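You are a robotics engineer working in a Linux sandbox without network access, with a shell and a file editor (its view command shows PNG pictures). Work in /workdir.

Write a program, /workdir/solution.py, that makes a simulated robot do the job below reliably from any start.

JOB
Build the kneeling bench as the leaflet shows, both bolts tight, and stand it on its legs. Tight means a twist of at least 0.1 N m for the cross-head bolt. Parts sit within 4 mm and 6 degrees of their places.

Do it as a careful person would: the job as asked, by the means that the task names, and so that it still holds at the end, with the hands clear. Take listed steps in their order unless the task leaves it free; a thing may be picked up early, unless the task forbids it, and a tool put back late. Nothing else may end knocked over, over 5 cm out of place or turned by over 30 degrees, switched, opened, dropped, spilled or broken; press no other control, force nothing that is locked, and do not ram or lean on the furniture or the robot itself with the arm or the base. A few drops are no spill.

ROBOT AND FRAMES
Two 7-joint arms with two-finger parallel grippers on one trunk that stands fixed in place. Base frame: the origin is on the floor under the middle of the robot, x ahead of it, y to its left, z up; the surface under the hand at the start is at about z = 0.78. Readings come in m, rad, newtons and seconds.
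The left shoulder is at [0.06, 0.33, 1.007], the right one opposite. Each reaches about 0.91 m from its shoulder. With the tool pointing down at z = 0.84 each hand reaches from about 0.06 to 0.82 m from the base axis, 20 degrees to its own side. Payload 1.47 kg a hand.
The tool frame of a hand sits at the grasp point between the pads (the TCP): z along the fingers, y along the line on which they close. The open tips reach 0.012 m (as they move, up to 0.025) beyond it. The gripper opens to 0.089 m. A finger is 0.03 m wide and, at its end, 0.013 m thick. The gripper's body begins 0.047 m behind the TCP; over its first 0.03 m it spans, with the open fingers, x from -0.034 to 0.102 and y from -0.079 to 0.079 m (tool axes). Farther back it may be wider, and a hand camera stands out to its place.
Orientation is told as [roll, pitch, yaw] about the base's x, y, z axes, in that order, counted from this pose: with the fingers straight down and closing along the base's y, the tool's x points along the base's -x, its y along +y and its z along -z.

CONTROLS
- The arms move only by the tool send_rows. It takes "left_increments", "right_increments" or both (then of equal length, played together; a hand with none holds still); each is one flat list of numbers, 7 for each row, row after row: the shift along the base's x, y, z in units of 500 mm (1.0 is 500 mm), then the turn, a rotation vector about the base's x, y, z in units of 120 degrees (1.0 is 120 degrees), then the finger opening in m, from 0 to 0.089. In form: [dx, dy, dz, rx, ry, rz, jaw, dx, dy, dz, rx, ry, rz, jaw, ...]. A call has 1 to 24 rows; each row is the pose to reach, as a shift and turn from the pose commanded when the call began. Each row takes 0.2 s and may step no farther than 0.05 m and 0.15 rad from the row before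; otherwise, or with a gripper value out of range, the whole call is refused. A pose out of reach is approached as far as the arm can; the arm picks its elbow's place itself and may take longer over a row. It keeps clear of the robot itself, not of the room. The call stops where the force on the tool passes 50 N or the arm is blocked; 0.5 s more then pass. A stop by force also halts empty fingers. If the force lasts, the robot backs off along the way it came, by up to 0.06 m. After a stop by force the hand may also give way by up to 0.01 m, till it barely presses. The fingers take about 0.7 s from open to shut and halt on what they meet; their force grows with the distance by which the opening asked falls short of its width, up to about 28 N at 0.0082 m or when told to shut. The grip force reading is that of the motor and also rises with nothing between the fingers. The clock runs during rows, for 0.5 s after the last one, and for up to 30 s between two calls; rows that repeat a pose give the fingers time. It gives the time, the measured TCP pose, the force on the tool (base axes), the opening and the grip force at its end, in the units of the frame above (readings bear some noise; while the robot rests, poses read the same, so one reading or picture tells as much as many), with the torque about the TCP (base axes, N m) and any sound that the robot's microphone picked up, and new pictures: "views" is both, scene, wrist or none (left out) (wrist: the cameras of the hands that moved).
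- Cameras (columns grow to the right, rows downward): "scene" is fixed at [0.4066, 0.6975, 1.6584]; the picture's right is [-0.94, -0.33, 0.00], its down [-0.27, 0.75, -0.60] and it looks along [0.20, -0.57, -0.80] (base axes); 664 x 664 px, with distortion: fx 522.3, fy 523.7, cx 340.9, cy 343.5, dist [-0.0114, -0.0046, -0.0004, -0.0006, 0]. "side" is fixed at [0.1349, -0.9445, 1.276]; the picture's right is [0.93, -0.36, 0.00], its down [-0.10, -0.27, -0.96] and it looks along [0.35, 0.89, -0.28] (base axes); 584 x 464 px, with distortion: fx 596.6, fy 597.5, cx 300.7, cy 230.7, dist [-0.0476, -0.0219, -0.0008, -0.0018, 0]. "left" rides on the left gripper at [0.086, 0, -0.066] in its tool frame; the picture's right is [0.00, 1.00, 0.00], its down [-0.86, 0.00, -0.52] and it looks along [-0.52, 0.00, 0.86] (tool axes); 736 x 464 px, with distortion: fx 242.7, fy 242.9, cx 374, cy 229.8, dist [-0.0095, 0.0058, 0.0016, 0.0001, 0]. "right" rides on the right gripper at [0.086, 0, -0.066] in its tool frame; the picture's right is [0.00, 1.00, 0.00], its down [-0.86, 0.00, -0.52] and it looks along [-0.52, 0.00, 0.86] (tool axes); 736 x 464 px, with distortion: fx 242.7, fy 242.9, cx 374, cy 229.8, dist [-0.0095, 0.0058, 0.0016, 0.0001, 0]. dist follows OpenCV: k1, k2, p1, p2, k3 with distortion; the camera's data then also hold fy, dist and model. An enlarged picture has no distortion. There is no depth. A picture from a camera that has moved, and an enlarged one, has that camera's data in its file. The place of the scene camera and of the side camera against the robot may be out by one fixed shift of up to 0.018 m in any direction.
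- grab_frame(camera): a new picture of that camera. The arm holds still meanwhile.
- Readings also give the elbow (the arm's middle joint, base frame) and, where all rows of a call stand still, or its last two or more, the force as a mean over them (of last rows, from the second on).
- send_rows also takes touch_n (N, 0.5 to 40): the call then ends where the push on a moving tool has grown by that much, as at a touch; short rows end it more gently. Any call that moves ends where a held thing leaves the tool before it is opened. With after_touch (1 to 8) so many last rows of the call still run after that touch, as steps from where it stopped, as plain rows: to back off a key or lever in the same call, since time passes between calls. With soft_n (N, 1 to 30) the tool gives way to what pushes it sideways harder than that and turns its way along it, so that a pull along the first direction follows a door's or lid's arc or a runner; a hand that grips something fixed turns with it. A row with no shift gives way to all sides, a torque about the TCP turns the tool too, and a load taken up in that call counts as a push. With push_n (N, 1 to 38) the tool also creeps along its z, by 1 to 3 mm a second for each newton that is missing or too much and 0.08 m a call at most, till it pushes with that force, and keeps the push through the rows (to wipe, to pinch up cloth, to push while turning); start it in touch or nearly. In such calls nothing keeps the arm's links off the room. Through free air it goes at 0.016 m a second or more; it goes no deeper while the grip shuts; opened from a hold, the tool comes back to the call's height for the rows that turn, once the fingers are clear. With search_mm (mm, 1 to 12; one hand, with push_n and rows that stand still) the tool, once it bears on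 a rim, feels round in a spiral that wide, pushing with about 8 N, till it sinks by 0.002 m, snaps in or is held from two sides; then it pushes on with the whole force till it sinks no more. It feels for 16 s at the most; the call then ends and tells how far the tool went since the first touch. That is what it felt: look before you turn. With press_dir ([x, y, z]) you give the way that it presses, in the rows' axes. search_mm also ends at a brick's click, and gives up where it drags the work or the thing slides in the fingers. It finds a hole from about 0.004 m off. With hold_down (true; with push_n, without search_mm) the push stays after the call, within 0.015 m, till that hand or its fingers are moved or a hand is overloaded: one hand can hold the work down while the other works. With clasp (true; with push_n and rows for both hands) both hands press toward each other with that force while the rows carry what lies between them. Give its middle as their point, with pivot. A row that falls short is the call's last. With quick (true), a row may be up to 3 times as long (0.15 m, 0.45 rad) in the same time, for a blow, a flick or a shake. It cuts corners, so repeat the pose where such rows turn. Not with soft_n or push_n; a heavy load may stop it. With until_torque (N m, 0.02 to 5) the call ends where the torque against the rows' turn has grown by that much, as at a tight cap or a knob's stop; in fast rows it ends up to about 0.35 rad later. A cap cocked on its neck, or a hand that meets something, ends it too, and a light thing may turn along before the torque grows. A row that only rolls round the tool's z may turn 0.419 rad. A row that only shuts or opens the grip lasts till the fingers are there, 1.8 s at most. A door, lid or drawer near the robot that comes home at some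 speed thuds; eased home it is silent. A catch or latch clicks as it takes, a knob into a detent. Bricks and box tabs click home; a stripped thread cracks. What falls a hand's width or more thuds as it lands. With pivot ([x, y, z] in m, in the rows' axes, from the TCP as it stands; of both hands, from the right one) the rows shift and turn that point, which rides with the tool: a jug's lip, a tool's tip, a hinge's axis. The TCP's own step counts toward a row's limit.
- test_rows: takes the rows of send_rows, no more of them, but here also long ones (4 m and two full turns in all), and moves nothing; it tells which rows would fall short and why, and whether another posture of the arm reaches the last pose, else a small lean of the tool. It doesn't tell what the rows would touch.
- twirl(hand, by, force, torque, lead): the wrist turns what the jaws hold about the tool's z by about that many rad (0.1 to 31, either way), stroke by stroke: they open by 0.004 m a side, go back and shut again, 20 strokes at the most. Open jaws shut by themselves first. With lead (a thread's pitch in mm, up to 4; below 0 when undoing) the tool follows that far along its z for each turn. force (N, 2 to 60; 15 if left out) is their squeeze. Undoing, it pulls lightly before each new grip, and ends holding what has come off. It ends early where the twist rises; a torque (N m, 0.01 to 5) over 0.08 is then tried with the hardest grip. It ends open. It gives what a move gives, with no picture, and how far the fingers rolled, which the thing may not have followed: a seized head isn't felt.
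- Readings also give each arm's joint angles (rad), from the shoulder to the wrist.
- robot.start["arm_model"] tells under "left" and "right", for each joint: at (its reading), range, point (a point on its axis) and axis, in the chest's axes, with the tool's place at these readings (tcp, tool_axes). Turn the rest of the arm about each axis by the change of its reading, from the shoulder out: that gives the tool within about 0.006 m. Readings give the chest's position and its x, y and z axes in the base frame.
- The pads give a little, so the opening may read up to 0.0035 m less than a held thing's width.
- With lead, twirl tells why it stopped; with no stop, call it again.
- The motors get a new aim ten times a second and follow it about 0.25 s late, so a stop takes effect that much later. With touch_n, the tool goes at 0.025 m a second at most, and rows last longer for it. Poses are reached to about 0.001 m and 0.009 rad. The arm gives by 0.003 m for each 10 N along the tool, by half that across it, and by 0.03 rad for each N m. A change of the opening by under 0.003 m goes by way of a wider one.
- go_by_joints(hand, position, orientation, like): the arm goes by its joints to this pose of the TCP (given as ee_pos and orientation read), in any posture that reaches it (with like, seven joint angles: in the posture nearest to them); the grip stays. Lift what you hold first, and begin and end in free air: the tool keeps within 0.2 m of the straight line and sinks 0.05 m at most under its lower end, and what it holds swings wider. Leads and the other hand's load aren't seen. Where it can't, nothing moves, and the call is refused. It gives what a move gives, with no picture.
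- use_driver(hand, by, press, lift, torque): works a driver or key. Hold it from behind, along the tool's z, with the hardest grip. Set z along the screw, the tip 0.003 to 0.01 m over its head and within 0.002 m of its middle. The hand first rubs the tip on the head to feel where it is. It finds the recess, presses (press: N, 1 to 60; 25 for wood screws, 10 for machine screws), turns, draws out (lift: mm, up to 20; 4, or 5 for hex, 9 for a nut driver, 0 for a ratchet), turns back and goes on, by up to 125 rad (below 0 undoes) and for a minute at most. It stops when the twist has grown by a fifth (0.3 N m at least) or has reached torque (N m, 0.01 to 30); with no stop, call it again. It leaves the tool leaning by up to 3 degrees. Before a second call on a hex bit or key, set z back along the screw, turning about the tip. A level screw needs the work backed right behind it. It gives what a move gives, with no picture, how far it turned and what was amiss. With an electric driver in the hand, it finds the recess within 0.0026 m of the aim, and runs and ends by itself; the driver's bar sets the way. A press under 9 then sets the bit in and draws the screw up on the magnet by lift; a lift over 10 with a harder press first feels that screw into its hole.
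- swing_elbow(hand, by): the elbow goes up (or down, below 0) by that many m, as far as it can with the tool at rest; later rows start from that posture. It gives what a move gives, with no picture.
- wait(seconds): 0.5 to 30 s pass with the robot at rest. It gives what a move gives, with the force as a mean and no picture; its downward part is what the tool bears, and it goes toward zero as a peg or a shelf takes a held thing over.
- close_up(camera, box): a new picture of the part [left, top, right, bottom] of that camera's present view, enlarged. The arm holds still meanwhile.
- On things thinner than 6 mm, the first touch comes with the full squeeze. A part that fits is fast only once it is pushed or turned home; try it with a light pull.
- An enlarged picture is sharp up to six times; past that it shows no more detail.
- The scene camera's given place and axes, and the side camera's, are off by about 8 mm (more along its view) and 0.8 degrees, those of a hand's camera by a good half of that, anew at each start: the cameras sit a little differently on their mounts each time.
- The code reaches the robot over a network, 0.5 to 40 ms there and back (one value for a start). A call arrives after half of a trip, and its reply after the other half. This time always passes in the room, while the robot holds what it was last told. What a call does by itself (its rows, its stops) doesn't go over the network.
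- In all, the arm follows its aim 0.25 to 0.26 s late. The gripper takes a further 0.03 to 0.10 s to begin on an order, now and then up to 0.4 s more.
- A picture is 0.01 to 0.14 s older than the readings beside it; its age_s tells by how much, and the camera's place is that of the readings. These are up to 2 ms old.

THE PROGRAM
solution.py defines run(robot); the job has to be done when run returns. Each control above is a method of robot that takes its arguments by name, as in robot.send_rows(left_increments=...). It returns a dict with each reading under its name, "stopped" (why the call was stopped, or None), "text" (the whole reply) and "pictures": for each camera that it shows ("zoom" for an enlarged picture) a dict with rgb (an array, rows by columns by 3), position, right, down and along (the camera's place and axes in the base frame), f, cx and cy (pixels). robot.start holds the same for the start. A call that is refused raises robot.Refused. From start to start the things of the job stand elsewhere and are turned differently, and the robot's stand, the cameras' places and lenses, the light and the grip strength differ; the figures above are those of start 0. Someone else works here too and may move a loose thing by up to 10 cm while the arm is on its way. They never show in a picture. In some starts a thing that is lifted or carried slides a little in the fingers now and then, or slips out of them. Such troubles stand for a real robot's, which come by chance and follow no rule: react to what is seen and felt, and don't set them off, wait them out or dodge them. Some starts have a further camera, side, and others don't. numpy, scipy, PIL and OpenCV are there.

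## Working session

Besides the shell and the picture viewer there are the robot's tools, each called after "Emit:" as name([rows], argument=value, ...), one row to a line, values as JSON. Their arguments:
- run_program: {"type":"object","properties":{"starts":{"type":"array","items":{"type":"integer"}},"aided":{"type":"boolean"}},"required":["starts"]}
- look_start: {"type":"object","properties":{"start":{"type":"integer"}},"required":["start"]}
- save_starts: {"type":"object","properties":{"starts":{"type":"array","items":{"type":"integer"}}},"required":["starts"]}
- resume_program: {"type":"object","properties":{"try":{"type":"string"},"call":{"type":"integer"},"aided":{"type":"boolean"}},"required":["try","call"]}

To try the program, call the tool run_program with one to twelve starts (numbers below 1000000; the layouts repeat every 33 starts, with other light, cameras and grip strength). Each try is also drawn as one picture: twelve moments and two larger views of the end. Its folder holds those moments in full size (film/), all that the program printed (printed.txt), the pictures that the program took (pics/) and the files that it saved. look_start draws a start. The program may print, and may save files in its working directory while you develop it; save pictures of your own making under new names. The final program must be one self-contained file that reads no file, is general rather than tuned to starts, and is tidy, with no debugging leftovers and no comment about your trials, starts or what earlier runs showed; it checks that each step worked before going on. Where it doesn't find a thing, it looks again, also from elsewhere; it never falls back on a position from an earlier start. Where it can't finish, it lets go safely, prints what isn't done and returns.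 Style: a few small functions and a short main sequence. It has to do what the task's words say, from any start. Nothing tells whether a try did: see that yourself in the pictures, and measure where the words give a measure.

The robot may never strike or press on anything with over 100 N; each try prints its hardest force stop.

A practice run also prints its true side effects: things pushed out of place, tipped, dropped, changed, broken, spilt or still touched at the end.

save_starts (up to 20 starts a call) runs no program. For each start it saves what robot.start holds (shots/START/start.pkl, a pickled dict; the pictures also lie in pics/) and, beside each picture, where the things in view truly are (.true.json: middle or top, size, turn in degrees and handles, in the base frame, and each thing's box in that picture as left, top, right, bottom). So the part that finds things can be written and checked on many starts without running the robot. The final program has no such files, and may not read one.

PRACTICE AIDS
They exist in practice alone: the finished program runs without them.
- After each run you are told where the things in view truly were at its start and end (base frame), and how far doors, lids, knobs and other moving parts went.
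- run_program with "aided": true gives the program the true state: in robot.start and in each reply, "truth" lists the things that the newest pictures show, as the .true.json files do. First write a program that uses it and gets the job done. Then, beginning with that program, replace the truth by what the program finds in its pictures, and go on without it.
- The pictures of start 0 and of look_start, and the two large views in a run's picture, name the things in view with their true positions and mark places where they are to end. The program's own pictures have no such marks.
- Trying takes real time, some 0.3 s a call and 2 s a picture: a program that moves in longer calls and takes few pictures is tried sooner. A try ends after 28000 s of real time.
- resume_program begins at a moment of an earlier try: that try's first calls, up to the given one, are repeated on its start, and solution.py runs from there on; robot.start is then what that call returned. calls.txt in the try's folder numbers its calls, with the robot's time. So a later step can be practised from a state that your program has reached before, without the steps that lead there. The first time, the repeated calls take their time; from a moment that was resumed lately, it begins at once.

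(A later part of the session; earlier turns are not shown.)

```bash
cd /workdir; cat src/a_geometry.py src/b_parts.py src/c_robot.py
```

```text
"""Builds the kneeling bench (legs, locking bar, two bolts) and stands it on its legs."""
import copy
import functools
import itertools
from collections import namedtuple

import cv2
import numpy as np
from scipy import ndimage
from scipy.optimize import least_squares
from scipy.spatial import ConvexHull
from scipy.spatial.transform import Rotation

TABLE = 0.78
X, Y, UP = np.eye(3)


class Trouble(Exception):
    """A step did not work out."""


# ---------------------------------------------------------------- geometry (m, rad)

def first(items):
    return items[0]


def turn(vector):
    return Rotation.from_rotvec(vector).as_matrix()


def turn_vector(matrix):
    return Rotation.from_matrix(matrix).as_rotvec()


def length(vectors):
    return np.sqrt(np.square(vectors).sum(-1))


def unit(vectors):
    return vectors / np.maximum(length(vectors), 1e-12)[..., None]


def cross(a, b):
    return a[..., [1, 2, 0]] * b[..., [2, 0, 1]] - a[..., [2, 0, 1]] * b[..., [1, 2, 0]]


def wrap(angle):
    return (angle + np.pi) % (2 * np.pi) - np.pi


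def heading(vector):
    return np.arctan2(vector[1], vector[0])


def at_height(point, z):
    return np.array([point[0], point[1], z])


class Pose:
    """A rigid frame; pose @ pose chains frames and pose @ points maps points out of it."""

    def __init__(self, p=(0, 0, 0), R=np.eye(3)):
        self.p, self.R = np.array(p, float), np.array(R, float)

    def __matmul__(self, other):
        if isinstance(other, Pose):
            return Pose(self @ other.p, self.R @ other.R)
        return np.asarray(other, float) @ self.R.T + self.p

    def __add__(self, shift):
        return Pose(self.p + shift, self.R)

    x = property(lambda self: self.R[:, 0])
    y = property(lambda self: self.R[:, 1])
    z = property(lambda self: self.R[:, 2])
    inv = property(lambda self: Pose(-self.p @ self.R, self.R.T))

    def at_height(self, z):
        return Pose(at_height(self.p, z), self.R)

    def turned(self, vector, pivot):
        R = turn(vector)
        return Pose(pivot + R @ (self.p - pivot), R @ self.R)

    def near(self, other, tolerance):
        return length(self.p - other.p) < tolerance and length(turn_vector(self.R @ other.R.T)) < 6 * tolerance


def flat(point=(0, 0, 0), yaw=0.0):
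    return Pose(point, turn(UP * yaw))


def glide(start, goal, speed, spin=0.0, pivot=None):
    """Poses, one a row, from start to goal; spin is the part of the turn made about the vertical."""
    swing = turn_vector(goal.R @ (turn(UP * spin) @ start.R).T)
    arm = np.zeros(3) if pivot is None else start.inv @ pivot
    shift, angle = goal @ arm - start @ arm, abs(spin) + length(swing)
    rows = max((length(shift) + angle * length(arm)) / (0.2 * speed), angle / min(0.13, speed), 1e-3)
    steps = np.ones(int(np.ceil(rows)))
    if len(steps) > 2:
        steps = np.r_[0.4, steps, 0.4]
    parts = np.cumsum(steps)[:, None] / steps.sum()
    turns = turn(parts * swing) @ turn(parts * UP * spin) @ start.R
    return [Pose(start @ arm + part * shift - R @ arm, R) for part, R in zip(parts, turns)]


def box(*limits):
    """A box as its middle and three half edges, from its limits (or half sizes) along x, y and z."""
    limits = np.array([limit if np.ndim(limit) else (-limit, limit) for limit in limits], float)
    return np.vstack([limits.mean(1), np.diag(np.abs(limits[:, 1] - limits[:, 0]) / 2)])


def placed(boxes, pose):
    boxes = np.reshape(boxes, (-1, 4, 3)) @ pose.R.T
    boxes[:, 0] += pose.p
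    return boxes


def gaps(movers, obstacles):
    """For each obstacle box, how far it is at least from the nearest moving box (at most 0.05)."""
    apart = movers[:, None, 0] - obstacles[None, :, 0]
    spans = np.abs(movers[:, 1:]).sum(1)[:, None] + np.abs(obstacles[:, 1:]).sum(1)[None]
    i, j = np.nonzero((np.abs(apart) - spans).max(2) < 0.05)
    edges = np.concatenate([movers[i, 1:], obstacles[j, 1:]], 1)
    across = cross(edges[:, :3, None], edges[:, None, 3:]).reshape(-1, 9, 3)
    axes = unit(np.concatenate([edges, across + 1e-9 * edges[:, :1]], 1))
    between = np.abs(axes @ apart[i, j, :, None])[..., 0] - np.abs(axes @ edges.transpose(0, 2, 1)).sum(2)
    result = np.full(len(obstacles), 0.05)
    np.minimum.at(result, j, between.max(1))
    return result


# ---------------------------------------------------------------- the things of the job

def edges(corners, rounding, spacing):
    """Points along the edges of a convex body less its rounding, each with its tangent and its faces' normals."""
    corners = np.array(corners, float)
    hull, rows = ConvexHull(corners - rounding * np.sign(corners - corners.mean(0))), []
    for (i, k), j in np.ndenumerate(hull.neighbors):
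        normals = hull.equations[[i, j], :3]
        a, b = hull.points[np.delete(hull.simplices[i], k)]
        if i < j and normals[0] @ normals[1] < 0.999:
            count = int(np.ceil(np.sqrt(length(b - a) / spacing)))
            rows += [[a + (b - a) * (n + 0.5) / count, unit(b - a), *normals] for n in range(count)]
    return np.array(rows)


def corners_of(boxes):
    boxes = np.reshape(boxes, (-1, 4, 3))
    return (boxes[:, :1] + np.array(list(itertools.product((-1, 1), repeat=3))) @ boxes[:, 1:]).reshape(-1, 3)


def rod(*rings, open_top=False):
    """The edges of a round body through rings of some radius and height."""
    angles = np.linspace(0, 2 * np.pi, 16, endpoint=False)
    rows = edges([(r * np.cos(a), r * np.sin(a), z) for a in angles for r, z in rings], 0, 0.001)
    return rows[rows[:, 2:, 2].max(1) < 0.99] if open_top else rows


def rims(hollow, *frames):
    """The edges round a hollow's top, for each frame that has one in its x-y plane: points, tangents and normals."""
    rows = hollow[(hollow[:, 2, 2] > 0.99) != (hollow[:, 3, 2] > 0.99)]
    rows[:, 2:] = UP
    return np.concatenate([placed(rows, frame) for frame in frames])


def pit(half_x, half_y):
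    return edges(corners_of(box(half_x, half_y, (-0.01, 0))), 0, 0.001)


# The seat's frame lies on its upturned face, x to the robot's left and y toward the robot.
SEAT_TOP, LEG_FOOT, DRIVER_TIP = TABLE + 0.02, TABLE + 0.014, TABLE + 0.006
SLOT_DEPTH, LEG_FACE = 0.012, 0.009
SLOTS = np.array([[-0.16, 0, -SLOT_DEPTH], [0.16, 0, -SLOT_DEPTH]])
INSERTS = np.array([[-0.085, 0, 0], [0.085, 0, 0]])
BAR_HOLES = INSERTS + UP * 0.009
MORTISE, BAR_RESTS = 0.020, 0.019
BOLT_LOOSE, BOLT_TIGHT = 0.0375, 0.032

# boxes: for keeping clear; turns: like poses about z; lead: the point that enters an opening first;
# slip: how far it may move in the fingers (across, down, in pitch); rests: the ways it may lie about;
# nests: the poses that it can keep in the bench, in the seat's frame.
Kind = namedtuple("Kind", "name boxes looks turns lead slip rests nests", defaults=(None, 1, (0, 0, 0), None, (), ()))
# tone: weights for the logarithms of red, green and blue that give a high sum on the thing and a low one on the table.
Looks = namedtuple("Looks", "edges rounding tone marks least", defaults=(np.zeros((0, 4, 3)), 0.3))
CHERRY, RED, YELLOW, GREEN, STEEL, DARK = np.float32([(16, -24, 8), (2, -2, 0), (-3, 6, -3), (-4, 4, 0), (-4, 0, 4), (-3, -3, -3)])

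SEAT_BOX, BAR_BOX, DRIVER_BOX = box(0.21, 0.08, (-0.02, 0)), box(0.183, 0.018, 0.009), box(0.021, 0.021, (0.111, 0.22))
LEG_CORNERS = [(x, y, z) for x in (-0.009, 0.009) for y, z in ((-0.065, 0), (0.065, 0), (0.065, 0.156), (-0.065, 0.174))]
BAR_CORNERS = corners_of([box(0.171, 0.018, 0.009), box(0.183, 0.015, 0.006)])
SLOT_RIMS = rims(pit(0.0095, 0.0655), *(Pose(at_height(slot, 0)) for slot in SLOTS))
MORTISE_RIMS = rims(pit(0.01, 0.019), *(Pose([side * LEG_FACE, 0, 0.032], turn(side * Y * np.pi / 2)) for side in (-1, 1)))
HOLE_RIMS = rims(rod((0.0033, -0.01), (0.0033, 0)), *map(Pose, BAR_HOLES))
BOLT_EDGES = np.concatenate([rod((0.0046, 0), (0.0054, -0.001), (0.0054, -0.004)),
                             rod((0.0029, -0.012), (0.0029, -0.0375), (0.0015, -0.039), open_top=True)])
# Places of the bar's middle along the seat: its nose meets the first leg, the first push ends, it meets the second.
FIRST_LEG, THROUGH, SECOND_LEG = -0.352, -0.135, -0.032
ON_SIDE, STANDING = np.radians(95.9), np.radians(172.1)
PROFILE = np.array([(0, y, z) for y, z in ((0.08, 0), (-0.08, 0), (0.08, -0.02), (-0.08, -0.02),
                                           (0.065, 0.144), (-0.065, 0.162))])


def rolled(angle, clear=0.0):
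    """The seat's frame with the bench rolled toward the robot by an angle, centred over a place on the table."""
    R = turn(-angle * X)
    outline = PROFILE @ R.T
    return Pose([0, -(outline[:, 1].min() + outline[:, 1].max()) / 2, clear - outline[:, 2].min()], R)


def in_mortise(end, along):
    """The bar's pose on the seat with its middle so far along, coming from one end (-1 or 1)."""
    return flat([-end * along, 0, MORTISE], 0 if end < 0 else np.pi)


def bar_rests(end, along):
    """The bar's pose once it is let go: level in both legs, else with its longer end hanging down."""
    pose, inside = in_mortise(end, along) + UP * (BAR_RESTS - MORTISE), along - FIRST_LEG - 2 * LEG_FACE
    if along < -0.169:
        return pose.turned(pose.y * -min(0.11, 0.03 / (0.366 - inside)), np.array([end * (0.16 + LEG_FACE), 0, 0.01]))
    return pose.turned(pose.y * 0.01 / inside * (along < SECOND_LEG), np.array([end * (0.16 - LEG_FACE), 0, 0.01]))


def lying(*ways):
    """Poses on the table and on the seat, for each height above them and turn about y."""
    return tuple(Pose(UP * (level + height), turn(Y * angle)) for height, angle in ways for level in (TABLE, SEAT_TOP))


SEAT = Kind("seat", [SEAT_BOX], Looks(edges(corners_of(SEAT_BOX), 0.003, 0.0005), 0.003, CHERRY, SLOT_RIMS),
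            2, rests=tuple(rolled(angle) + UP * TABLE for angle in (0, ON_SIDE, STANDING)))
LEG = Kind("leg", [box(0.009, 0.065, (0, 0.174))], Looks(edges(LEG_CORNERS, 0.0015, 0.0003), 0.0015, CHERRY, MORTISE_RIMS),
           1, (0, 0.065, 0), (0.008, 0.03, 0.07), lying((0, 0), (0.009, np.pi / 2), (0.009, -np.pi / 2)),
           [pose for slot in SLOTS for pose in (Pose(slot), Pose(slot + UP * SLOT_DEPTH), *(
               Pose(slot).turned(side * 0.092 * X, slot - side * Y * 0.065) for side in (-1, 1)))])
BAR = Kind("locking bar", [BAR_BOX], Looks(edges(BAR_CORNERS, 0.001, 0.0005), 0.001, CHERRY, HOLE_RIMS),
           2, (0.183, 0, 0), (0.006, 0.008, 0.15), lying((0.009, 0)),
           [bar_rests(end, along) for end in (-1, 1) for along in np.arange(-0.336, 0.005, 0.012)])
BOLT = Kind("bolt", [box(0.0045, 0.0045, (-0.039, 0))], Looks(BOLT_EDGES, 0, STEEL),
            24, (0, 0, -0.039), (0.0004, 0.005, 0.25), lying((0.039, 0), (0.0056, 1.5)),
            [Pose(insert + UP * height) for insert in INSERTS for height in (BOLT_LOOSE, 0.05, 0.067)])
DRIVER = Kind("electric driver", [DRIVER_BOX], Looks(edges(corners_of(DRIVER_BOX), 0.006, 0.0003), 0.0057, RED),
              4, (0, 0, 0), (0.001, 0.02, 0.1), lying((0.021, np.pi / 2)))
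BIT = Kind("bit", [box(0.013, 0.013, (0.086, 0.11)), box(0.004, 0.004, (0, 0.086))],
           Looks(rod((0.0008, 0), (0.0025, 0.004), (0.0025, 0.018), open_top=True), 0, DARK))
HAND_DRIVER = Kind("hand driver", [box(0.016, 0.016, (0, 0.19))], Looks(rod((0.014, 0.12), (0.014, 0.186)), 0, YELLOW), 24)
TOOL_BLOCK = Kind("tool block", [box(0.095, 0.035, (0, 0.07))])
HOLDER = Kind("leg holder", [box(0.095, 0.08, (0, 0.03))])
MAT = Kind("mat", [box(0.305, 0.09, (0, 0.125))],
           Looks(edges(corners_of(box(0.305, 0.085, (0.03, 0.05))), 0, 0.002), 0, GREEN, least=0.15), 2)
TABLE_TOP = Kind("table", [box(1.5, 1.5, (-0.1, 0))])


class Part:
    """A thing on the table, or one that rides on a carrier: a hand or the seat."""

    def __init__(self, kind, pose):
        self.kind, self.lost = kind, False
        self.put(pose)

    def put(self, pose, carrier=None):
        self.carrier, self.local = carrier, carrier.pose.inv @ pose if carrier else pose

    pose = property(lambda self: self.carrier.pose @ self.local if self.carrier else self.local)
    boxes = property(lambda self: placed(self.kind.boxes, self.pose))
    middle = property(lambda self: self.boxes[0, 0])
    size = property(lambda self: length(self.kind.boxes[0][1:]).max())
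    fitted = property(lambda self: isinstance(self.carrier, Part))

    def goes_with(self, thing):
        return thing is self or thing is self.carrier or (isinstance(self.carrier, Part) and self.carrier.goes_with(thing))

    def alike(self, pose):
        """The poses in which the part looks and fits the same as in this one."""
        return [pose @ flat(yaw=2 * np.pi * k / self.kind.turns) for k in range(self.kind.turns)]


# ---------------------------------------------------------------- the robot
# Tool axes: z along the fingers, y along their closing, x toward the hand's camera.

DOWNWARD = np.diag([-1.0, 1.0, -1.0])
MOUNT = np.array([0.0864, 0.0, -0.0661])
SHOULDERS = {"left": np.array([0.06, 0.33, 1.007]), "right": np.array([0.06, -0.33, 1.007])}
UPPER_ARM, FOREARM, WRIST_LENGTH, WRIST_OFFSET = 0.298, 0.351, 0.247, 0.076
TRUNK = np.array([box((-0.1, 0.17), (side * 0.22, side * 0.44), (0.7, 1.35)) for side in (-1, 1)])
OPEN, FINGERTIP, FINGER_HALF = 0.089, 0.0245, 0.016


def tool_down(point, yaw, lean=0.0):
    """Fingers down with the camera toward yaw; lean tips the fingers toward the camera's side."""
    return Pose(point, turn(UP * (yaw + np.pi)) @ DOWNWARD @ turn(Y * lean))


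def tool_yaw(pose):
    """The camera's side of the tool, once the tool is swung straight down."""
    swing = unit(cross(pose.z, -UP)) * np.arccos(np.clip(-pose.z[2], -1, 1))
    return heading(turn(swing) @ pose.x)


def way_up(tool):
    """The direction nearest to straight up in which fingers slide along what lies between them."""
    return unit(UP - tool.y[2] * tool.y)


@functools.lru_cache
def gripper_boxes(jaw):
    boxes = [box(0.036, 0.054, (-0.155, -0.0505)), box((-0.062, -0.035), 0.019, (-0.125, -0.083)),
             box((0.035, 0.113), 0.02, (-0.135, -0.066)), box(0.046, 0.046, (-0.3, -0.155))]
    for thick, along in ((0.013, (-0.015, FINGERTIP)), (0.026, (-0.035, -0.015)), (0.038, (-0.09, -0.033))):
        boxes += [box(FINGER_HALF, (side * jaw / 2, side * (jaw / 2 + thick)), along) for side in (-1, 1)]
    return np.array(boxes)


class View:
    """A picture and its camera."""

    def __init__(self, picture, shift=np.zeros(3), fix=np.zeros(6), in_front=np.zeros((0, 4, 3))):
        self.rgb, self.in_front = picture["rgb"], in_front
        axes = np.array([picture["right"], picture["down"], picture["along"]]).T
        self.mounted = Pose(picture["position"] - shift, Rotation.from_matrix(axes).as_matrix())
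        self.f = np.array([picture["f"], picture.get("fy", picture["f"])])
        self.centre = np.array([picture["cx"], picture["cy"]])
        self.dist = picture.get("dist", np.zeros(5))
        self.size = np.array(self.rgb.shape[1::-1])
        self.adjust(fix)

    def adjust(self, fix):
        self.camera = self.mounted @ Pose(fix[:3], turn(fix[3:]))

    def pixels(self, points):
        local = (np.asarray(points) - self.camera.p) @ self.camera.R
        n = np.clip(local[..., :2] / np.maximum(local[..., 2:], 1e-6), -2.5, 2.5)
        k1, k2, p1, p2, k3 = self.dist
        a, b = n[..., 0], n[..., 1]
        r2 = np.minimum(a * a + b * b, 4.0)
        skew = np.stack([2 * p1 * a * b + p2 * (r2 + 2 * a * a), p1 * (r2 + 2 * b * b) + 2 * p2 * a * b], -1)
        return (n * (1 + r2 * (k1 + r2 * (k2 + r2 * k3)))[..., None] + skew) * self.f + self.centre

    def colours(self):
        return np.log(cv2.GaussianBlur(self.rgb.astype(np.float32), (0, 0), 0.7) + 6)

    def table_tone(self, tone):
        """A tone's value on the table, which is the least red of the woods in the picture."""
        colours = self.colours[::4, ::4].reshape(-1, 3)
        steps = -np.diff(colours)
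        wood = colours[np.all((steps > 0.15) & (steps < 0.9), axis=1)] if steps.max() > 0.15 else colours
        return np.median(wood[wood @ CHERRY <= np.median(wood @ CHERRY)] @ tone)

    def shows(self, points, blockers):
        """Which points lie in the picture, hidden neither by the gripper nor by other boxes."""
        boxes, pixels = np.concatenate([self.in_front, blockers]), self.pixels(points)
        axes = boxes[:, 1:] / np.square(boxes[:, 1:]).sum(2, keepdims=True)
        start = np.einsum("bij,bj->bi", axes, self.camera.p - boxes[:, 0])
        step = np.tensordot(points - self.camera.p, axes, (-1, 2)) + 1e-12
        enter, leave = ((-np.sign(step) - start) / step).max(-1), ((np.sign(step) - start) / step).min(-1)
        hidden = ((enter < leave) & (enter < 0.995) & (enter > 0.02)).any(-1)
        return ~hidden & np.all((pixels >= 3) & (pixels < self.size - 4), axis=-1)

    def sample(self, image, points, outside=np.nan):
        """The image's values at a two-dimensional array of points in the room."""
        grid = self.pixels(points).astype(np.float32)
        return cv2.remap(image, grid[..., 0], grid[..., 1], cv2.INTER_LINEAR,
                         borderMode=cv2.BORDER_CONSTANT, borderValue=(outside,) * 3)


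class Hand:
    """One arm with its gripper and camera."""

    def __init__(self, rig, side):
        self.rig, self.side, self.shoulder = rig, side, SHOULDERS[side]
        self.sign = 1 if side == "left" else -1
        self.jaw = self.wide = min(self.opening, OPEN)
        self.fix, self.shifts = np.zeros(6), []
        self.lens = View(rig.reading["pictures"][side])
        self.mount = Pose(MOUNT, self.pose.R.T @ self.lens.camera.R)

    def read(self, name):
        return np.array(self.rig.reading[f"{self.side}_{name}"])

    opening = property(lambda self: float(self.read("opening")))
    other = property(lambda self: next(hand for hand in self.rig.hands if hand is not self))
    held = property(lambda self: next((part for part in self.rig.parts if part.carrier is self), None))

    @property
    def pose(self):
        return Pose(self.read("ee_pos"), Rotation.from_euler("xyz", self.read("orientation")).as_matrix() @ DOWNWARD)

    @property
    def rest(self):
        """A pose beside the work, and no farther out than need be."""
        out = np.clip(0.6 + self.sign * self.rig.front.p[1], 0.42, 0.55)
        return tool_down([0.3, self.sign * out, 1.15], self.sign * 1.0)

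    def wrist(self, pose):
        """The wrist joint's place, counted from the shoulder."""
        arm = pose.p - WRIST_LENGTH * pose.z - self.shoulder
        return arm - WRIST_OFFSET * unit(arm - (arm @ pose.z) * pose.z)

    def roll(self, pose):
        """About the last joint's angle at a pose: 0 with the camera on the far side."""
        return wrap(tool_yaw(pose) - heading(self.wrist(pose)))

    def spare_reach(self, pose):
        """How far the wrist is from the nearer of its outer and inner limits."""
        distance = length(self.wrist(pose))
        return min(UPPER_ARM + FOREARM - distance, distance - 0.14)

    def drawn_in(self, pose, spare=0.02):
        """The pose, brought level toward the shoulder until it is in reach."""
        while length(self.wrist(pose)) > UPPER_ARM + FOREARM - spare and length(self.wrist(pose)[:2]) > 0.1:
            pose = pose + -0.005 * unit(at_height(self.wrist(pose), 0))
        return pose

    def boxes(self, pose, jaw):
        """The room that the gripper and the forearm take up, with the elbow only half raised."""
        wrist = self.wrist(pose)
        along = (UPPER_ARM ** 2 - FOREARM ** 2 + wrist @ wrist) / (2 * length(wrist))
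        elbow = along * unit(wrist) + UP * 0.5 * np.sqrt(max(UPPER_ARM ** 2 - along ** 2, 0))
        half, side = (wrist - elbow) / 2, unit(cross(wrist - elbow, UP + 1e-6))
        forearm = [self.shoulder + elbow + half, half, 0.045 * side, 0.045 * cross(unit(half), side)]
        return np.concatenate([placed(gripper_boxes(jaw), pose), [forearm]])

    def obstacles(self, without):
        """All things but those that go with this hand or a part, and the other arm if a load keeps it in place."""
        arm = [self.other.boxes(self.other.pose, self.other.opening)] if self.other.held not in (None, without) else []
        return np.concatenate([self.rig.boxes(without), *arm])

    def spin_to(self, goal):
        """The turn about the vertical to a goal that stays within the last joint's range."""
        joint = self.sign * self.read("joint angles")[6]
        roll = joint + wrap(self.roll(self.pose) - joint)
        return self.roll(goal) - roll + wrap(heading(self.wrist(goal)) - heading(self.wrist(self.pose)))

    def rows(self, poses):
        now = self.pose
        return {f"{self.side}_increments": [
            float(value) for pose in poses for value in
            (*(pose.p - now.p) / 0.5, *turn_vector(pose.R @ now.R.T) / np.radians(120), self.jaw)]}

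    def follow(self, poses, **options):
        """Play the poses; true if a touch ended them. Any other stop is trouble."""
        while poses:
            poses, count = glide(self.pose, poses[0], 0.245)[:-1] + poses, 1
            while count < min(24, len(poses)) and length(turn_vector(poses[count].R @ self.pose.R.T)) < 2.9:
                count += 1
            reply = self.rig.call("send_rows", **self.rows(poses[:count]), **options)
            stopped = reply["stopped"]
            if stopped and "touch_n" in options and "as much as was asked" in stopped:
                return True
            if stopped or ("out of reach" in reply["text"] and not self.pose.near(poses[count - 1], 0.008)):
                raise Trouble(f"the {self.side} arm stopped: {stopped or 'out of reach'}")
            poses = poses[count:]
        return False

    def move(self, goal, speed=0.1, pivot=None, **options):
        return self.follow(glide(self.pose, goal, speed, pivot=pivot), **options)

    def shift(self, offset, speed=0.1, **options):
        return self.move(self.pose + offset, speed, **options)

    def settle(self, goal, point=None):
        """Go to a nearby pose, then shift until the tool, or a point that goes with it, is where it should be."""
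        arm = np.zeros(3) if point is None else goal.inv @ point
        if not self.pose.near(goal, 0.0012):
            self.move(goal, 0.06)
        error = goal @ arm - self.pose @ arm
        if np.abs(error).max() > 0.0006:
            self.shift(0.9 * error)

    def raise_elbow(self):
        line, elbow = unit(self.wrist(self.pose)), self.read("elbow") - self.shoulder
        aside = elbow - (elbow @ line) * line
        highest = length(aside) * length(line[:2])
        if aside[2] < 0.85 * highest - 0.01:
            self.rig.call("swing_elbow", hand=self.side, by=float(0.97 * highest - aside[2]))

    def grip(self, jaw):
        self.jaw = jaw
        self.follow([self.pose])

    def look(self, points=None, margin=0.0):
        """A picture from this hand, enlarged round the points if there are any."""
        if points is None:
            picture = self.rig.robot.grab_frame(camera=self.side)["pictures"][self.side]
        else:
            self.lens.camera, size = self.pose @ self.mount, self.lens.size
            pixels = self.lens.pixels(np.atleast_2d(points))
            pad = margin * self.lens.f[0] / length(np.atleast_2d(points) - self.lens.camera.p)[:, None]
            low, high = (pixels - pad).min(0), (pixels + pad).max(0)
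            half = np.clip(((high - low) / size).max(), 1 / 6, 0.98) * size / 2
            middle = np.clip((low + high) / 2, half, size - half)
            corners = [int(value) for value in (*(middle - half), *(middle + half))]
            picture = self.rig.robot.close_up(camera=self.side, box=corners)["pictures"]["zoom"]
        self.shifts.append(picture["position"] - self.pose @ MOUNT)
        return View(picture, np.median(self.shifts[-15:], axis=0), self.fix, self.boxes(self.pose, self.opening))


class Rig:
    """The robot with its latest readings, and the things that it knows of."""

    def __init__(self, robot):
        self.robot, self.reading = robot, robot.start
        self.hands = [Hand(self, side) for side in SHOULDERS]
        self.parts = [Part(TABLE_TOP, flat(UP * TABLE))]
        self.front, self.driver_home, self.tight = flat([0.42, 0, SEAT_TOP], np.pi / 2), None, []

    seat = property(lambda self: self.one(SEAT))

    def call(self, name, **arguments):
        self.reading = getattr(self.robot, name)(**arguments)
        return self.reading

    def all(self, kind):
        return [part for part in self.parts if part.kind is kind]

    def one(self, kind):
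        return self.all(kind)[0]

    def fitted(self, kind):
        return [part for part in self.all(kind) if part.fitted]

    def boxes(self, without=None):
        """The boxes of all things but those that go with a hand or part."""
        return np.concatenate([part.boxes for part in self.parts if not (without and part.goes_with(without))])

    def riders(self, carrier):
        """The boxes of all that goes with a hand or part, in its own frame."""
        boxes = [part.boxes for part in self.parts if part.goes_with(carrier)]
        return placed(np.concatenate(boxes or [np.zeros((0, 4, 3))]), carrier.pose.inv)
```

```bash
cd /workdir; cat src/d_plan.py src/e_fit.py
```

```text
# ---------------------------------------------------------------- choosing grips and ways

TRAVEL, CARRY = 1.05, TABLE + 0.04
Grip = namedtuple("Grip", "pose cost width jaw")
Plan = namedtuple("Plan", "cost hand grip ways")


def pinch(point, yaw, lean, width, jaw, aside=0.0, frame=Pose()):
    """A grip whose lowest fingertip corner is level with a point that lies aside in the pads."""
    tool = tool_down((0, 0, 0), yaw, lean)
    rise = FINGER_HALF * abs(np.sin(lean)) + aside * np.sin(lean)
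    return Grip(frame @ (tool + (point + UP * rise - tool @ [aside, 0, FINGERTIP])), 8 * lean ** 2, width, jaw)


def strain(hand, poses, jaw, obstacles):
    """How awkward some poses are for a hand; infinite if one is out of reach or touches something."""
    reach = np.array([hand.spare_reach(pose) for pose in poses])
    roll = np.abs([hand.roll(pose) for pose in poses])
    if reach.min() < 0.005 or roll.max() > 2.7:
        return np.inf
    free = gaps(np.concatenate([hand.boxes(pose, jaw) for pose in poses]), obstacles)
    if free.min() < 0.0015:
        return np.inf
    return (0.02 / reach.min()) ** 2 + (roll.max() / 2.3) ** 4 + np.sum((0.008 / free) ** 2)


def best_ways(hand, part, grip, stations, budget=np.inf):
    """One way (a list of the part's poses) from each station, such that a grip suits them all; after their cost."""
    others, chains = hand.obstacles(part), [(0.0, [], None)]
    for station in stations:
        longer = []
        for way in station:
            poses = [pose @ grip.pose for pose in way]
            own = strain(hand, poses, grip.jaw, others)
            yaw = hand.roll(poses[0]) + heading(hand.wrist(poses[0]))
            longer.append(min(((cost + own + (0.1 * (yaw - last) ** 2 if ways else 0), ways + [way], yaw)
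                               for cost, ways, last in chains), key=first))
        chains = [chain for chain in longer if chain[0] < budget]
        if not chains:
            return np.inf, None
    return min(chains, key=first)[:2]


def choose(rig, part, grips, rise, *stations, source=None):
    """The hand and grip that serve best to take a part and then at all stations, each of which offers several ways."""
    hands, starts = rig.hands, upright_ways(part, source or part.pose, rise)
    if part.carrier and not source:
        starts = starts[:1]
        if not part.fitted:
            hands, starts = [part.carrier], [[part.pose]]
            grips = [Grip(part.local.inv, 0, part.carrier.opening, part.carrier.wide)]
    best = Plan(np.inf, None, None, None)
    for grip, hand in itertools.product(sorted(grips, key=lambda grip: grip.cost), hands):
        if grip.cost < best.cost:
            extra, ways = best_ways(hand, part, grip, (starts, *stations), best.cost - grip.cost)
            if ways:
                best = Plan(grip.cost + extra, hand, grip, ways)
    return best


def upright_ways(part, pose, rise):
    return [[alike, alike + UP * rise / 2, alike + UP * rise] for alike in part.alike(pose)]


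def crowding(rig, part, pose):
    """How close a part would come to other things in a pose; infinite if it would touch them."""
    free = gaps(placed(part.kind.boxes, pose), rig.boxes(part))
    return np.sum((0.01 / free) ** 2) if free.min() > 0.005 else np.inf


def detours():
    """Ways round things, cheapest first: extra height, a midpoint's shift, the turn's share on reaching and leaving it."""
    sides = [np.zeros(3)] + [far * flat(yaw=k * np.pi / 4).x for far in (0.08, 0.16, 0.26, 0.36) for k in range(8)]
    shares = {(0.5, 0.5): 0, (0, 0): 0.03, (1, 1): 0.03, (0, 1): 0.08}
    options = itertools.product((0, 0.015, 0.035, 0.06, 0.1, 0.14, 0.175, 0.23), sides, shares)
    return sorted(options, key=lambda option: 2.5 * option[0] + length(option[1]) + shares[option[2]])


def route(hand, goal):
    """Poses that take a hand to a goal, in reach and clear of all things, with its load over the table."""
    rig, start = hand.rig, hand.pose
    load, obstacles = rig.riders(hand), hand.obstacles(hand)

    def room(pose):
        carried = placed(load, pose)
        free = gaps(np.concatenate([hand.boxes(pose, hand.jaw), carried]), obstacles)
        if not len(load):
            return free
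        return np.r_[free, gaps(carried, TRUNK), 0.07 - (rig.front.inv @ carried[0, 0])[1]]

    if len(load):
        hanging = placed(load, start)
        floor = CARRY + start.p[2] - (hanging[:, 0, 2] - np.abs(hanging[:, 1:, 2]).sum(1)).min()
    else:
        floor = TRAVEL if length((goal.p - start.p)[:2]) > 0.12 else max(start.p[2], goal.p[2])
    at_ends = np.minimum(room(start), room(goal)) - 0.002
    spin, speed = hand.spin_to(goal), 0.12 if len(load) else 0.22
    swing = turn_vector(goal.R @ (turn(UP * spin) @ start.R).T)
    for margin, (rise, side, shares) in itertools.product((0.018, 0.008), detours()):
        over, onto = (hand.drawn_in(end.at_height(max(end.p[2], floor + rise)), 0.004) for end in (start, goal))
        middle = [hand.drawn_in(Pose((over.p + onto.p) / 2 + side, turn(share * swing) @ turn(UP * share * spin) @ start.R))
                  for share in shares]
        stops, spins = [start, over, *middle, onto, goal], spin * np.diff([0, 0, *shares, 1, 1])
        poses = [pose for a, b, part in zip(stops, stops[1:], spins) if not a.near(b, 1e-4)
                 for pose in glide(a, b, speed, part)]
        mixed = [pose for k in (3, 1, 5, 0, 2, 4) for pose in poses[k::6]]
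        if all(hand.spare_reach(pose) > 0 and np.all(room(pose) >= np.minimum(margin, at_ends)) for pose in mixed):
            return poses
    raise Trouble(f"no free way for the {hand.side} hand")


def fly(hand, goal):
    """Follow a route in stretches with the elbow up, where it is clear of the table and close to the body."""
    poses = route(hand, goal)
    summit = len(poses) - np.argmax([round(pose.p[2], 3) for pose in poses[::-1]] or [0])
    stops = sorted({*np.linspace(0, summit, summit // 11 + 2).astype(int), len(poses)})
    for start, end in zip(stops, stops[1:]):
        hand.raise_elbow()
        hand.follow(poses[start:end])


def park(hand):
    if not hand.held and not hand.pose.near(hand.rest, 0.03):
        fly(hand, hand.rest)


def travel(hand, goal):
    park(hand.other)
    fly(hand, goal)

# ---------------------------------------------------------------- fitting a thing's outline to pictures

BY_CHANCE, SURE = 0.25, 0.45


def silhouette(view, part, motion, blockers):
    """The visible points of a part's outline and marks once it is moved, with the directions that lead out."""
    looks, pose = part.kind.looks, motion @ part.pose
    points, tangents, *faces = placed(looks.edges, pose).transpose(1, 0, 2)
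    rays = unit(points - view.camera.p)
    outward = unit(cross(tangents, rays))
    outward *= np.sign((outward * (faces[0] + faces[1])).sum(1))[:, None]
    keep = (faces[0] * rays).sum(1) * (faces[1] * rays).sum(1) < 0
    points, outward = (points + looks.rounding * outward)[keep], outward[keep]
    marks, tangents, normals, _ = placed(looks.marks, pose).transpose(1, 0, 2)
    rays = unit(marks - view.camera.p)
    keep = (normals * rays).sum(1) < -0.2
    points, outward = np.r_[points, marks[keep]], np.r_[outward, unit(cross(tangents, rays))[keep]]
    keep = view.shows(points, blockers)
    return points[keep], outward[keep]


def edge_profiles(view, points, outward, reach, tone):
    """How much each place on lines across the outline looks like an edge (of a tone, if given); with the steps."""
    steps = np.maximum(reach / 44, 0.6 * length(points - view.camera.p) / view.f[0])
    lines = points[:, None] + (steps[:, None] * np.arange(-48, 49))[..., None] * outward[:, None]
    colours = np.exp(view.sample(view.colours, lines))
    drop = np.nan_to_num(ndimage.correlate1d(colours, [0.2, 0.4, 0.4, 0, -0.4, -0.4, -0.2], axis=1)
                         / ndimage.correlate1d(colours, np.ones(17) / 17, axis=1))
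    contrast = length(drop) / 0.2
    if tone is None:
        return contrast / (0.6 + contrast) * np.square(contrast / (ndimage.maximum_filter1d(contrast, 7) + 1e-9)), steps
    return 0.6 * (drop @ tone) / (1 + np.abs(drop @ tone)) + 0.4 * contrast / (1 + contrast), steps


@functools.lru_cache
def trial_moves(count):
    """Trial weights for so many motions: none, each motion by itself, and a fixed scatter of mixtures."""
    single = (np.linspace(-1, 1, 16)[:, None, None] * np.eye(count)).reshape(-1, count)
    scatter = np.random.default_rng(0).uniform(-1, 1, (400 * count, count))
    return np.concatenate([np.zeros((1, count)), single, scatter, scatter[::3] / 2])


def fit(rig, views, parts, motions, pivot, rounds=9, toned=False):
    """Move parts together until their outlines lie on edges in the pictures; gives motion, match and points seen.

    Each row of motions is the farthest shift and turn (about a pivot) to try in one direction."""
    motion, trials = Pose(), trial_moves(len(motions))
    for scale in 0.62 ** np.arange(rounds):
        score, count = np.zeros(len(trials)), 0
        for view, part in itertools.product(views, parts):
            others = [placed(other.boxes, motion) if other in parts else other.boxes
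                      for other in rig.parts[1:] if other is not part]
            points, outward = silhouette(view, part, motion, np.concatenate(others + [np.zeros((0, 4, 3))]))
            if len(points):
                slopes = scale * np.c_[outward, cross(points - motion @ pivot, outward)] @ motions.T
                tone = part.kind.looks.tone if toned else None
                table, steps = edge_profiles(view, points, outward, np.abs(slopes).sum(1), tone)
                slack = np.median(np.maximum(np.abs(slopes).sum(1) / 7, 0.0004) / steps)
                table = ndimage.gaussian_filter1d(ndimage.maximum_filter1d(table, 1 + 2 * int(slack)), 0.3 + slack / 2)
                places = (trials @ (slopes / steps[:, None]).T + 48 + 97 * np.arange(len(points))).astype(np.float32)
                whole, table = places.astype(int), table.ravel()
                score += (table[whole] + (places - whole) * (table[whole + 1] - table[whole])).sum(1)
                count += len(points)
        best = np.argmax(score - 0.002 * count * scale * length(trials))
        step = scale * trials[best] @ motions
        motion = motion.turned(step[3:], motion @ pivot) + step[:3]
    return motion, score[best] / (count + 10), count


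def shifts(*vectors):
    return np.c_[vectors, np.zeros((len(vectors), 3))]


def turns(*vectors):
    return np.c_[np.zeros((len(vectors), 3)), vectors]


def level_motions(reach, spin):
    return np.r_[shifts(X * reach, Y * reach), turns(UP * spin)]


def all_motions(reach, swing):
    return np.r_[shifts(*np.eye(3) * reach), turns(*np.eye(3) * swing)]


def grid(frame, half, step):
    """Points on a frame's x-y plane, with rows along x."""
    xs, ys = (np.arange(-round(h / step), round(h / step) + 1) * step for h in np.broadcast_to(half, 2))
    return frame.p + xs[:, None, None] * frame.x + ys[None, :, None] * frame.y


def edge_field(views, points, tone, blockers):
    """What the views show on a level grid: the tone, its fall and the contrast's axis (as complex numbers)."""
    field, seen = np.zeros((3, *points.shape[:2]), np.complex64), 1
    for view in views:
        colours = view.sample(view.colours, points)
        shown = view.shows(points[::3, ::3], blockers).repeat(3, 0).repeat(3, 1)
        colours[~shown[:len(points), :points.shape[1]]] = np.nan
        falls = np.gradient(cv2.GaussianBlur(colours, (5, 5), 0.9), axis=(0, 1))
        fall = -3 * np.nan_to_num(falls[0] + 1j * falls[1])
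        toned, contrast = fall @ tone, np.square(fall / 0.2).sum(2)
        excess = np.nan_to_num(colours @ tone - view.table_tone(tone))
        field += [np.clip(np.minimum(excess - 0.5, 8 - excess), 0, 1),
                  0.6 * toned / (1 + np.abs(toned)), 0.4 * contrast / (1 + np.abs(contrast))]
        seen = seen + ~np.isnan(colours[..., 0])
    return field / seen


def top_rim(part):
    """The height of the rim of a part's top face, and as complex numbers its points and their ways outward."""
    points, tangents, *faces = placed(part.kind.looks.edges, part.pose).transpose(1, 0, 2)
    keep = (faces[0][:, 2] > 0.3) != (faces[1][:, 2] > 0.3)
    outward = unit(cross(tangents, UP))
    outward *= np.sign((outward * (faces[0] + faces[1])).sum(1))[:, None]
    places = points + part.kind.looks.rounding * outward - part.middle
    return points[keep, 2].mean(), places[keep] @ [1, 1j, 0], outward[keep] @ [1, 1j, 0]


def guesses(rig, views, part, area, half, count):
    """The likeliest poses for a part, shifted and turned about the vertical within an area."""
    height, rim, outward = top_rim(part)
    step = np.clip(min(np.abs(rim).max() / 6, np.abs(rim).min() / 2), 0.0015, 0.004)
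    pad = int(np.abs(rim).max() / step) + 5
    points = grid(area.at_height(height), np.add(half, pad * step), step)
    field = edge_field(views, points, part.kind.looks.tone, rig.boxes(part)[1:])
    field = ndimage.gaussian_filter(np.array([field[0].real, *field[1:].real, *field[1:].imag]), (0, 0.8, 0.8))
    points, best, best_yaw = points[pad:-pad, pad:-pad], -1.0, 0.0

    def shifted(layers, place):
        i, j = (pad + round(value / step) for value in (place.real, place.imag))
        return layers[..., i:i + points.shape[0], j:j + points.shape[1]]

    for yaw in np.arange(-np.pi / 2, np.pi / 2, 1.5 / (pad - 2)) if np.ptp(np.abs(rim)) > step else [0]:
        spin, score = np.exp(1j * (yaw - heading(area.x))), 0
        for way in np.unique(np.round(outward, 1)):
            ways = np.array([way * spin, (way * spin) ** 2])
            response = np.tensordot(np.float32([*ways.real, *ways.imag]), field[1:], 1)
            score = score + sum(shifted(response, place * spin) for place in rim[np.round(outward, 1) == way])
        inside, outside = (np.mean([shifted(field[0], place * spin) for place in places[::3]], axis=0)
                           for places in (0.6 * rim, rim + 3 * step * outward))
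        score *= np.maximum(inside - 0.7 * outside, 0)
        best, best_yaw = np.maximum(best, score), np.where(score > best, yaw, best_yaw)
    peaks = np.argwhere(best == ndimage.maximum_filter(best, 7))
    peaks = sorted(map(tuple, peaks), key=lambda peak: -best[peak])[:count]
    return [(best[peak] / len(rim), part.pose.turned(UP * best_yaw[peak], part.middle) + at_height(points[peak] - part.middle, 0))
            for peak in peaks]


def with_riders(rig, part):
    return [part] + [other for other in rig.parts if other.carrier is part and other.kind is not BIT]


def refit(rig, views, part, motions, rounds=9, toned=False):
    """Fit a part, with all that rides on it, and leave it there; gives the match."""
    motion, match, _ = fit(rig, views, with_riders(rig, part), motions, part.middle, rounds, toned)
    part.put(motion @ part.pose, part.carrier)
    return match


def likeliest(rig, views, part, starts, pivot=None):
    """Fit a part from several starts (a pose, motions and a handicap) and leave it in the best; gives match and number."""
    fits = []
    for number, (pose, motions, handicap) in enumerate(starts):
        part.put(pose, part.carrier)
        motion, match, count = fit(rig, views, with_riders(rig, part), motions, part.middle if pivot is None else pivot,
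                                   toned=part.kind is DRIVER)
        fits.append(((match - handicap - BY_CHANCE) * np.sqrt(count), match, number, motion @ pose))
    _, match, number, pose = max(fits, key=first)
    part.put(pose, part.carrier)
    return match, number


def search(rig, views, part, rests, area, half):
    """Put a part where the views show it best, resting in one of some ways within an area; true if it is there."""
    found = [(0.0, part.pose)]
    others = np.concatenate([other.boxes for other in rig.parts if other.kind.looks and not other.goes_with(part)]
                            + [np.zeros((0, 4, 3))])
    for rest in rests:
        part.put(rest)
        for score, guess in guesses(rig, views, part, area, half, 5):
            for yaw in (0, np.pi) if part.kind.turns % 2 or abs(rest.z[2]) < 0.5 else (0,):
                part.put(guess.turned(UP * yaw, guess @ part.kind.boxes[0][0]))
                match = refit(rig, views, part, level_motions(0.01, 0.012 / part.size), 5, toned=True)
                if np.all(gaps(part.boxes, others) > -0.006):
                    found.append((match * np.cbrt(score), part.pose))
    part.put(max(found, key=first)[1])
    match = refit(rig, views, part, level_motions(0.005, 0.008 / part.size), toned=True)
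    return len(found) > 1 and match > part.kind.looks.least
```

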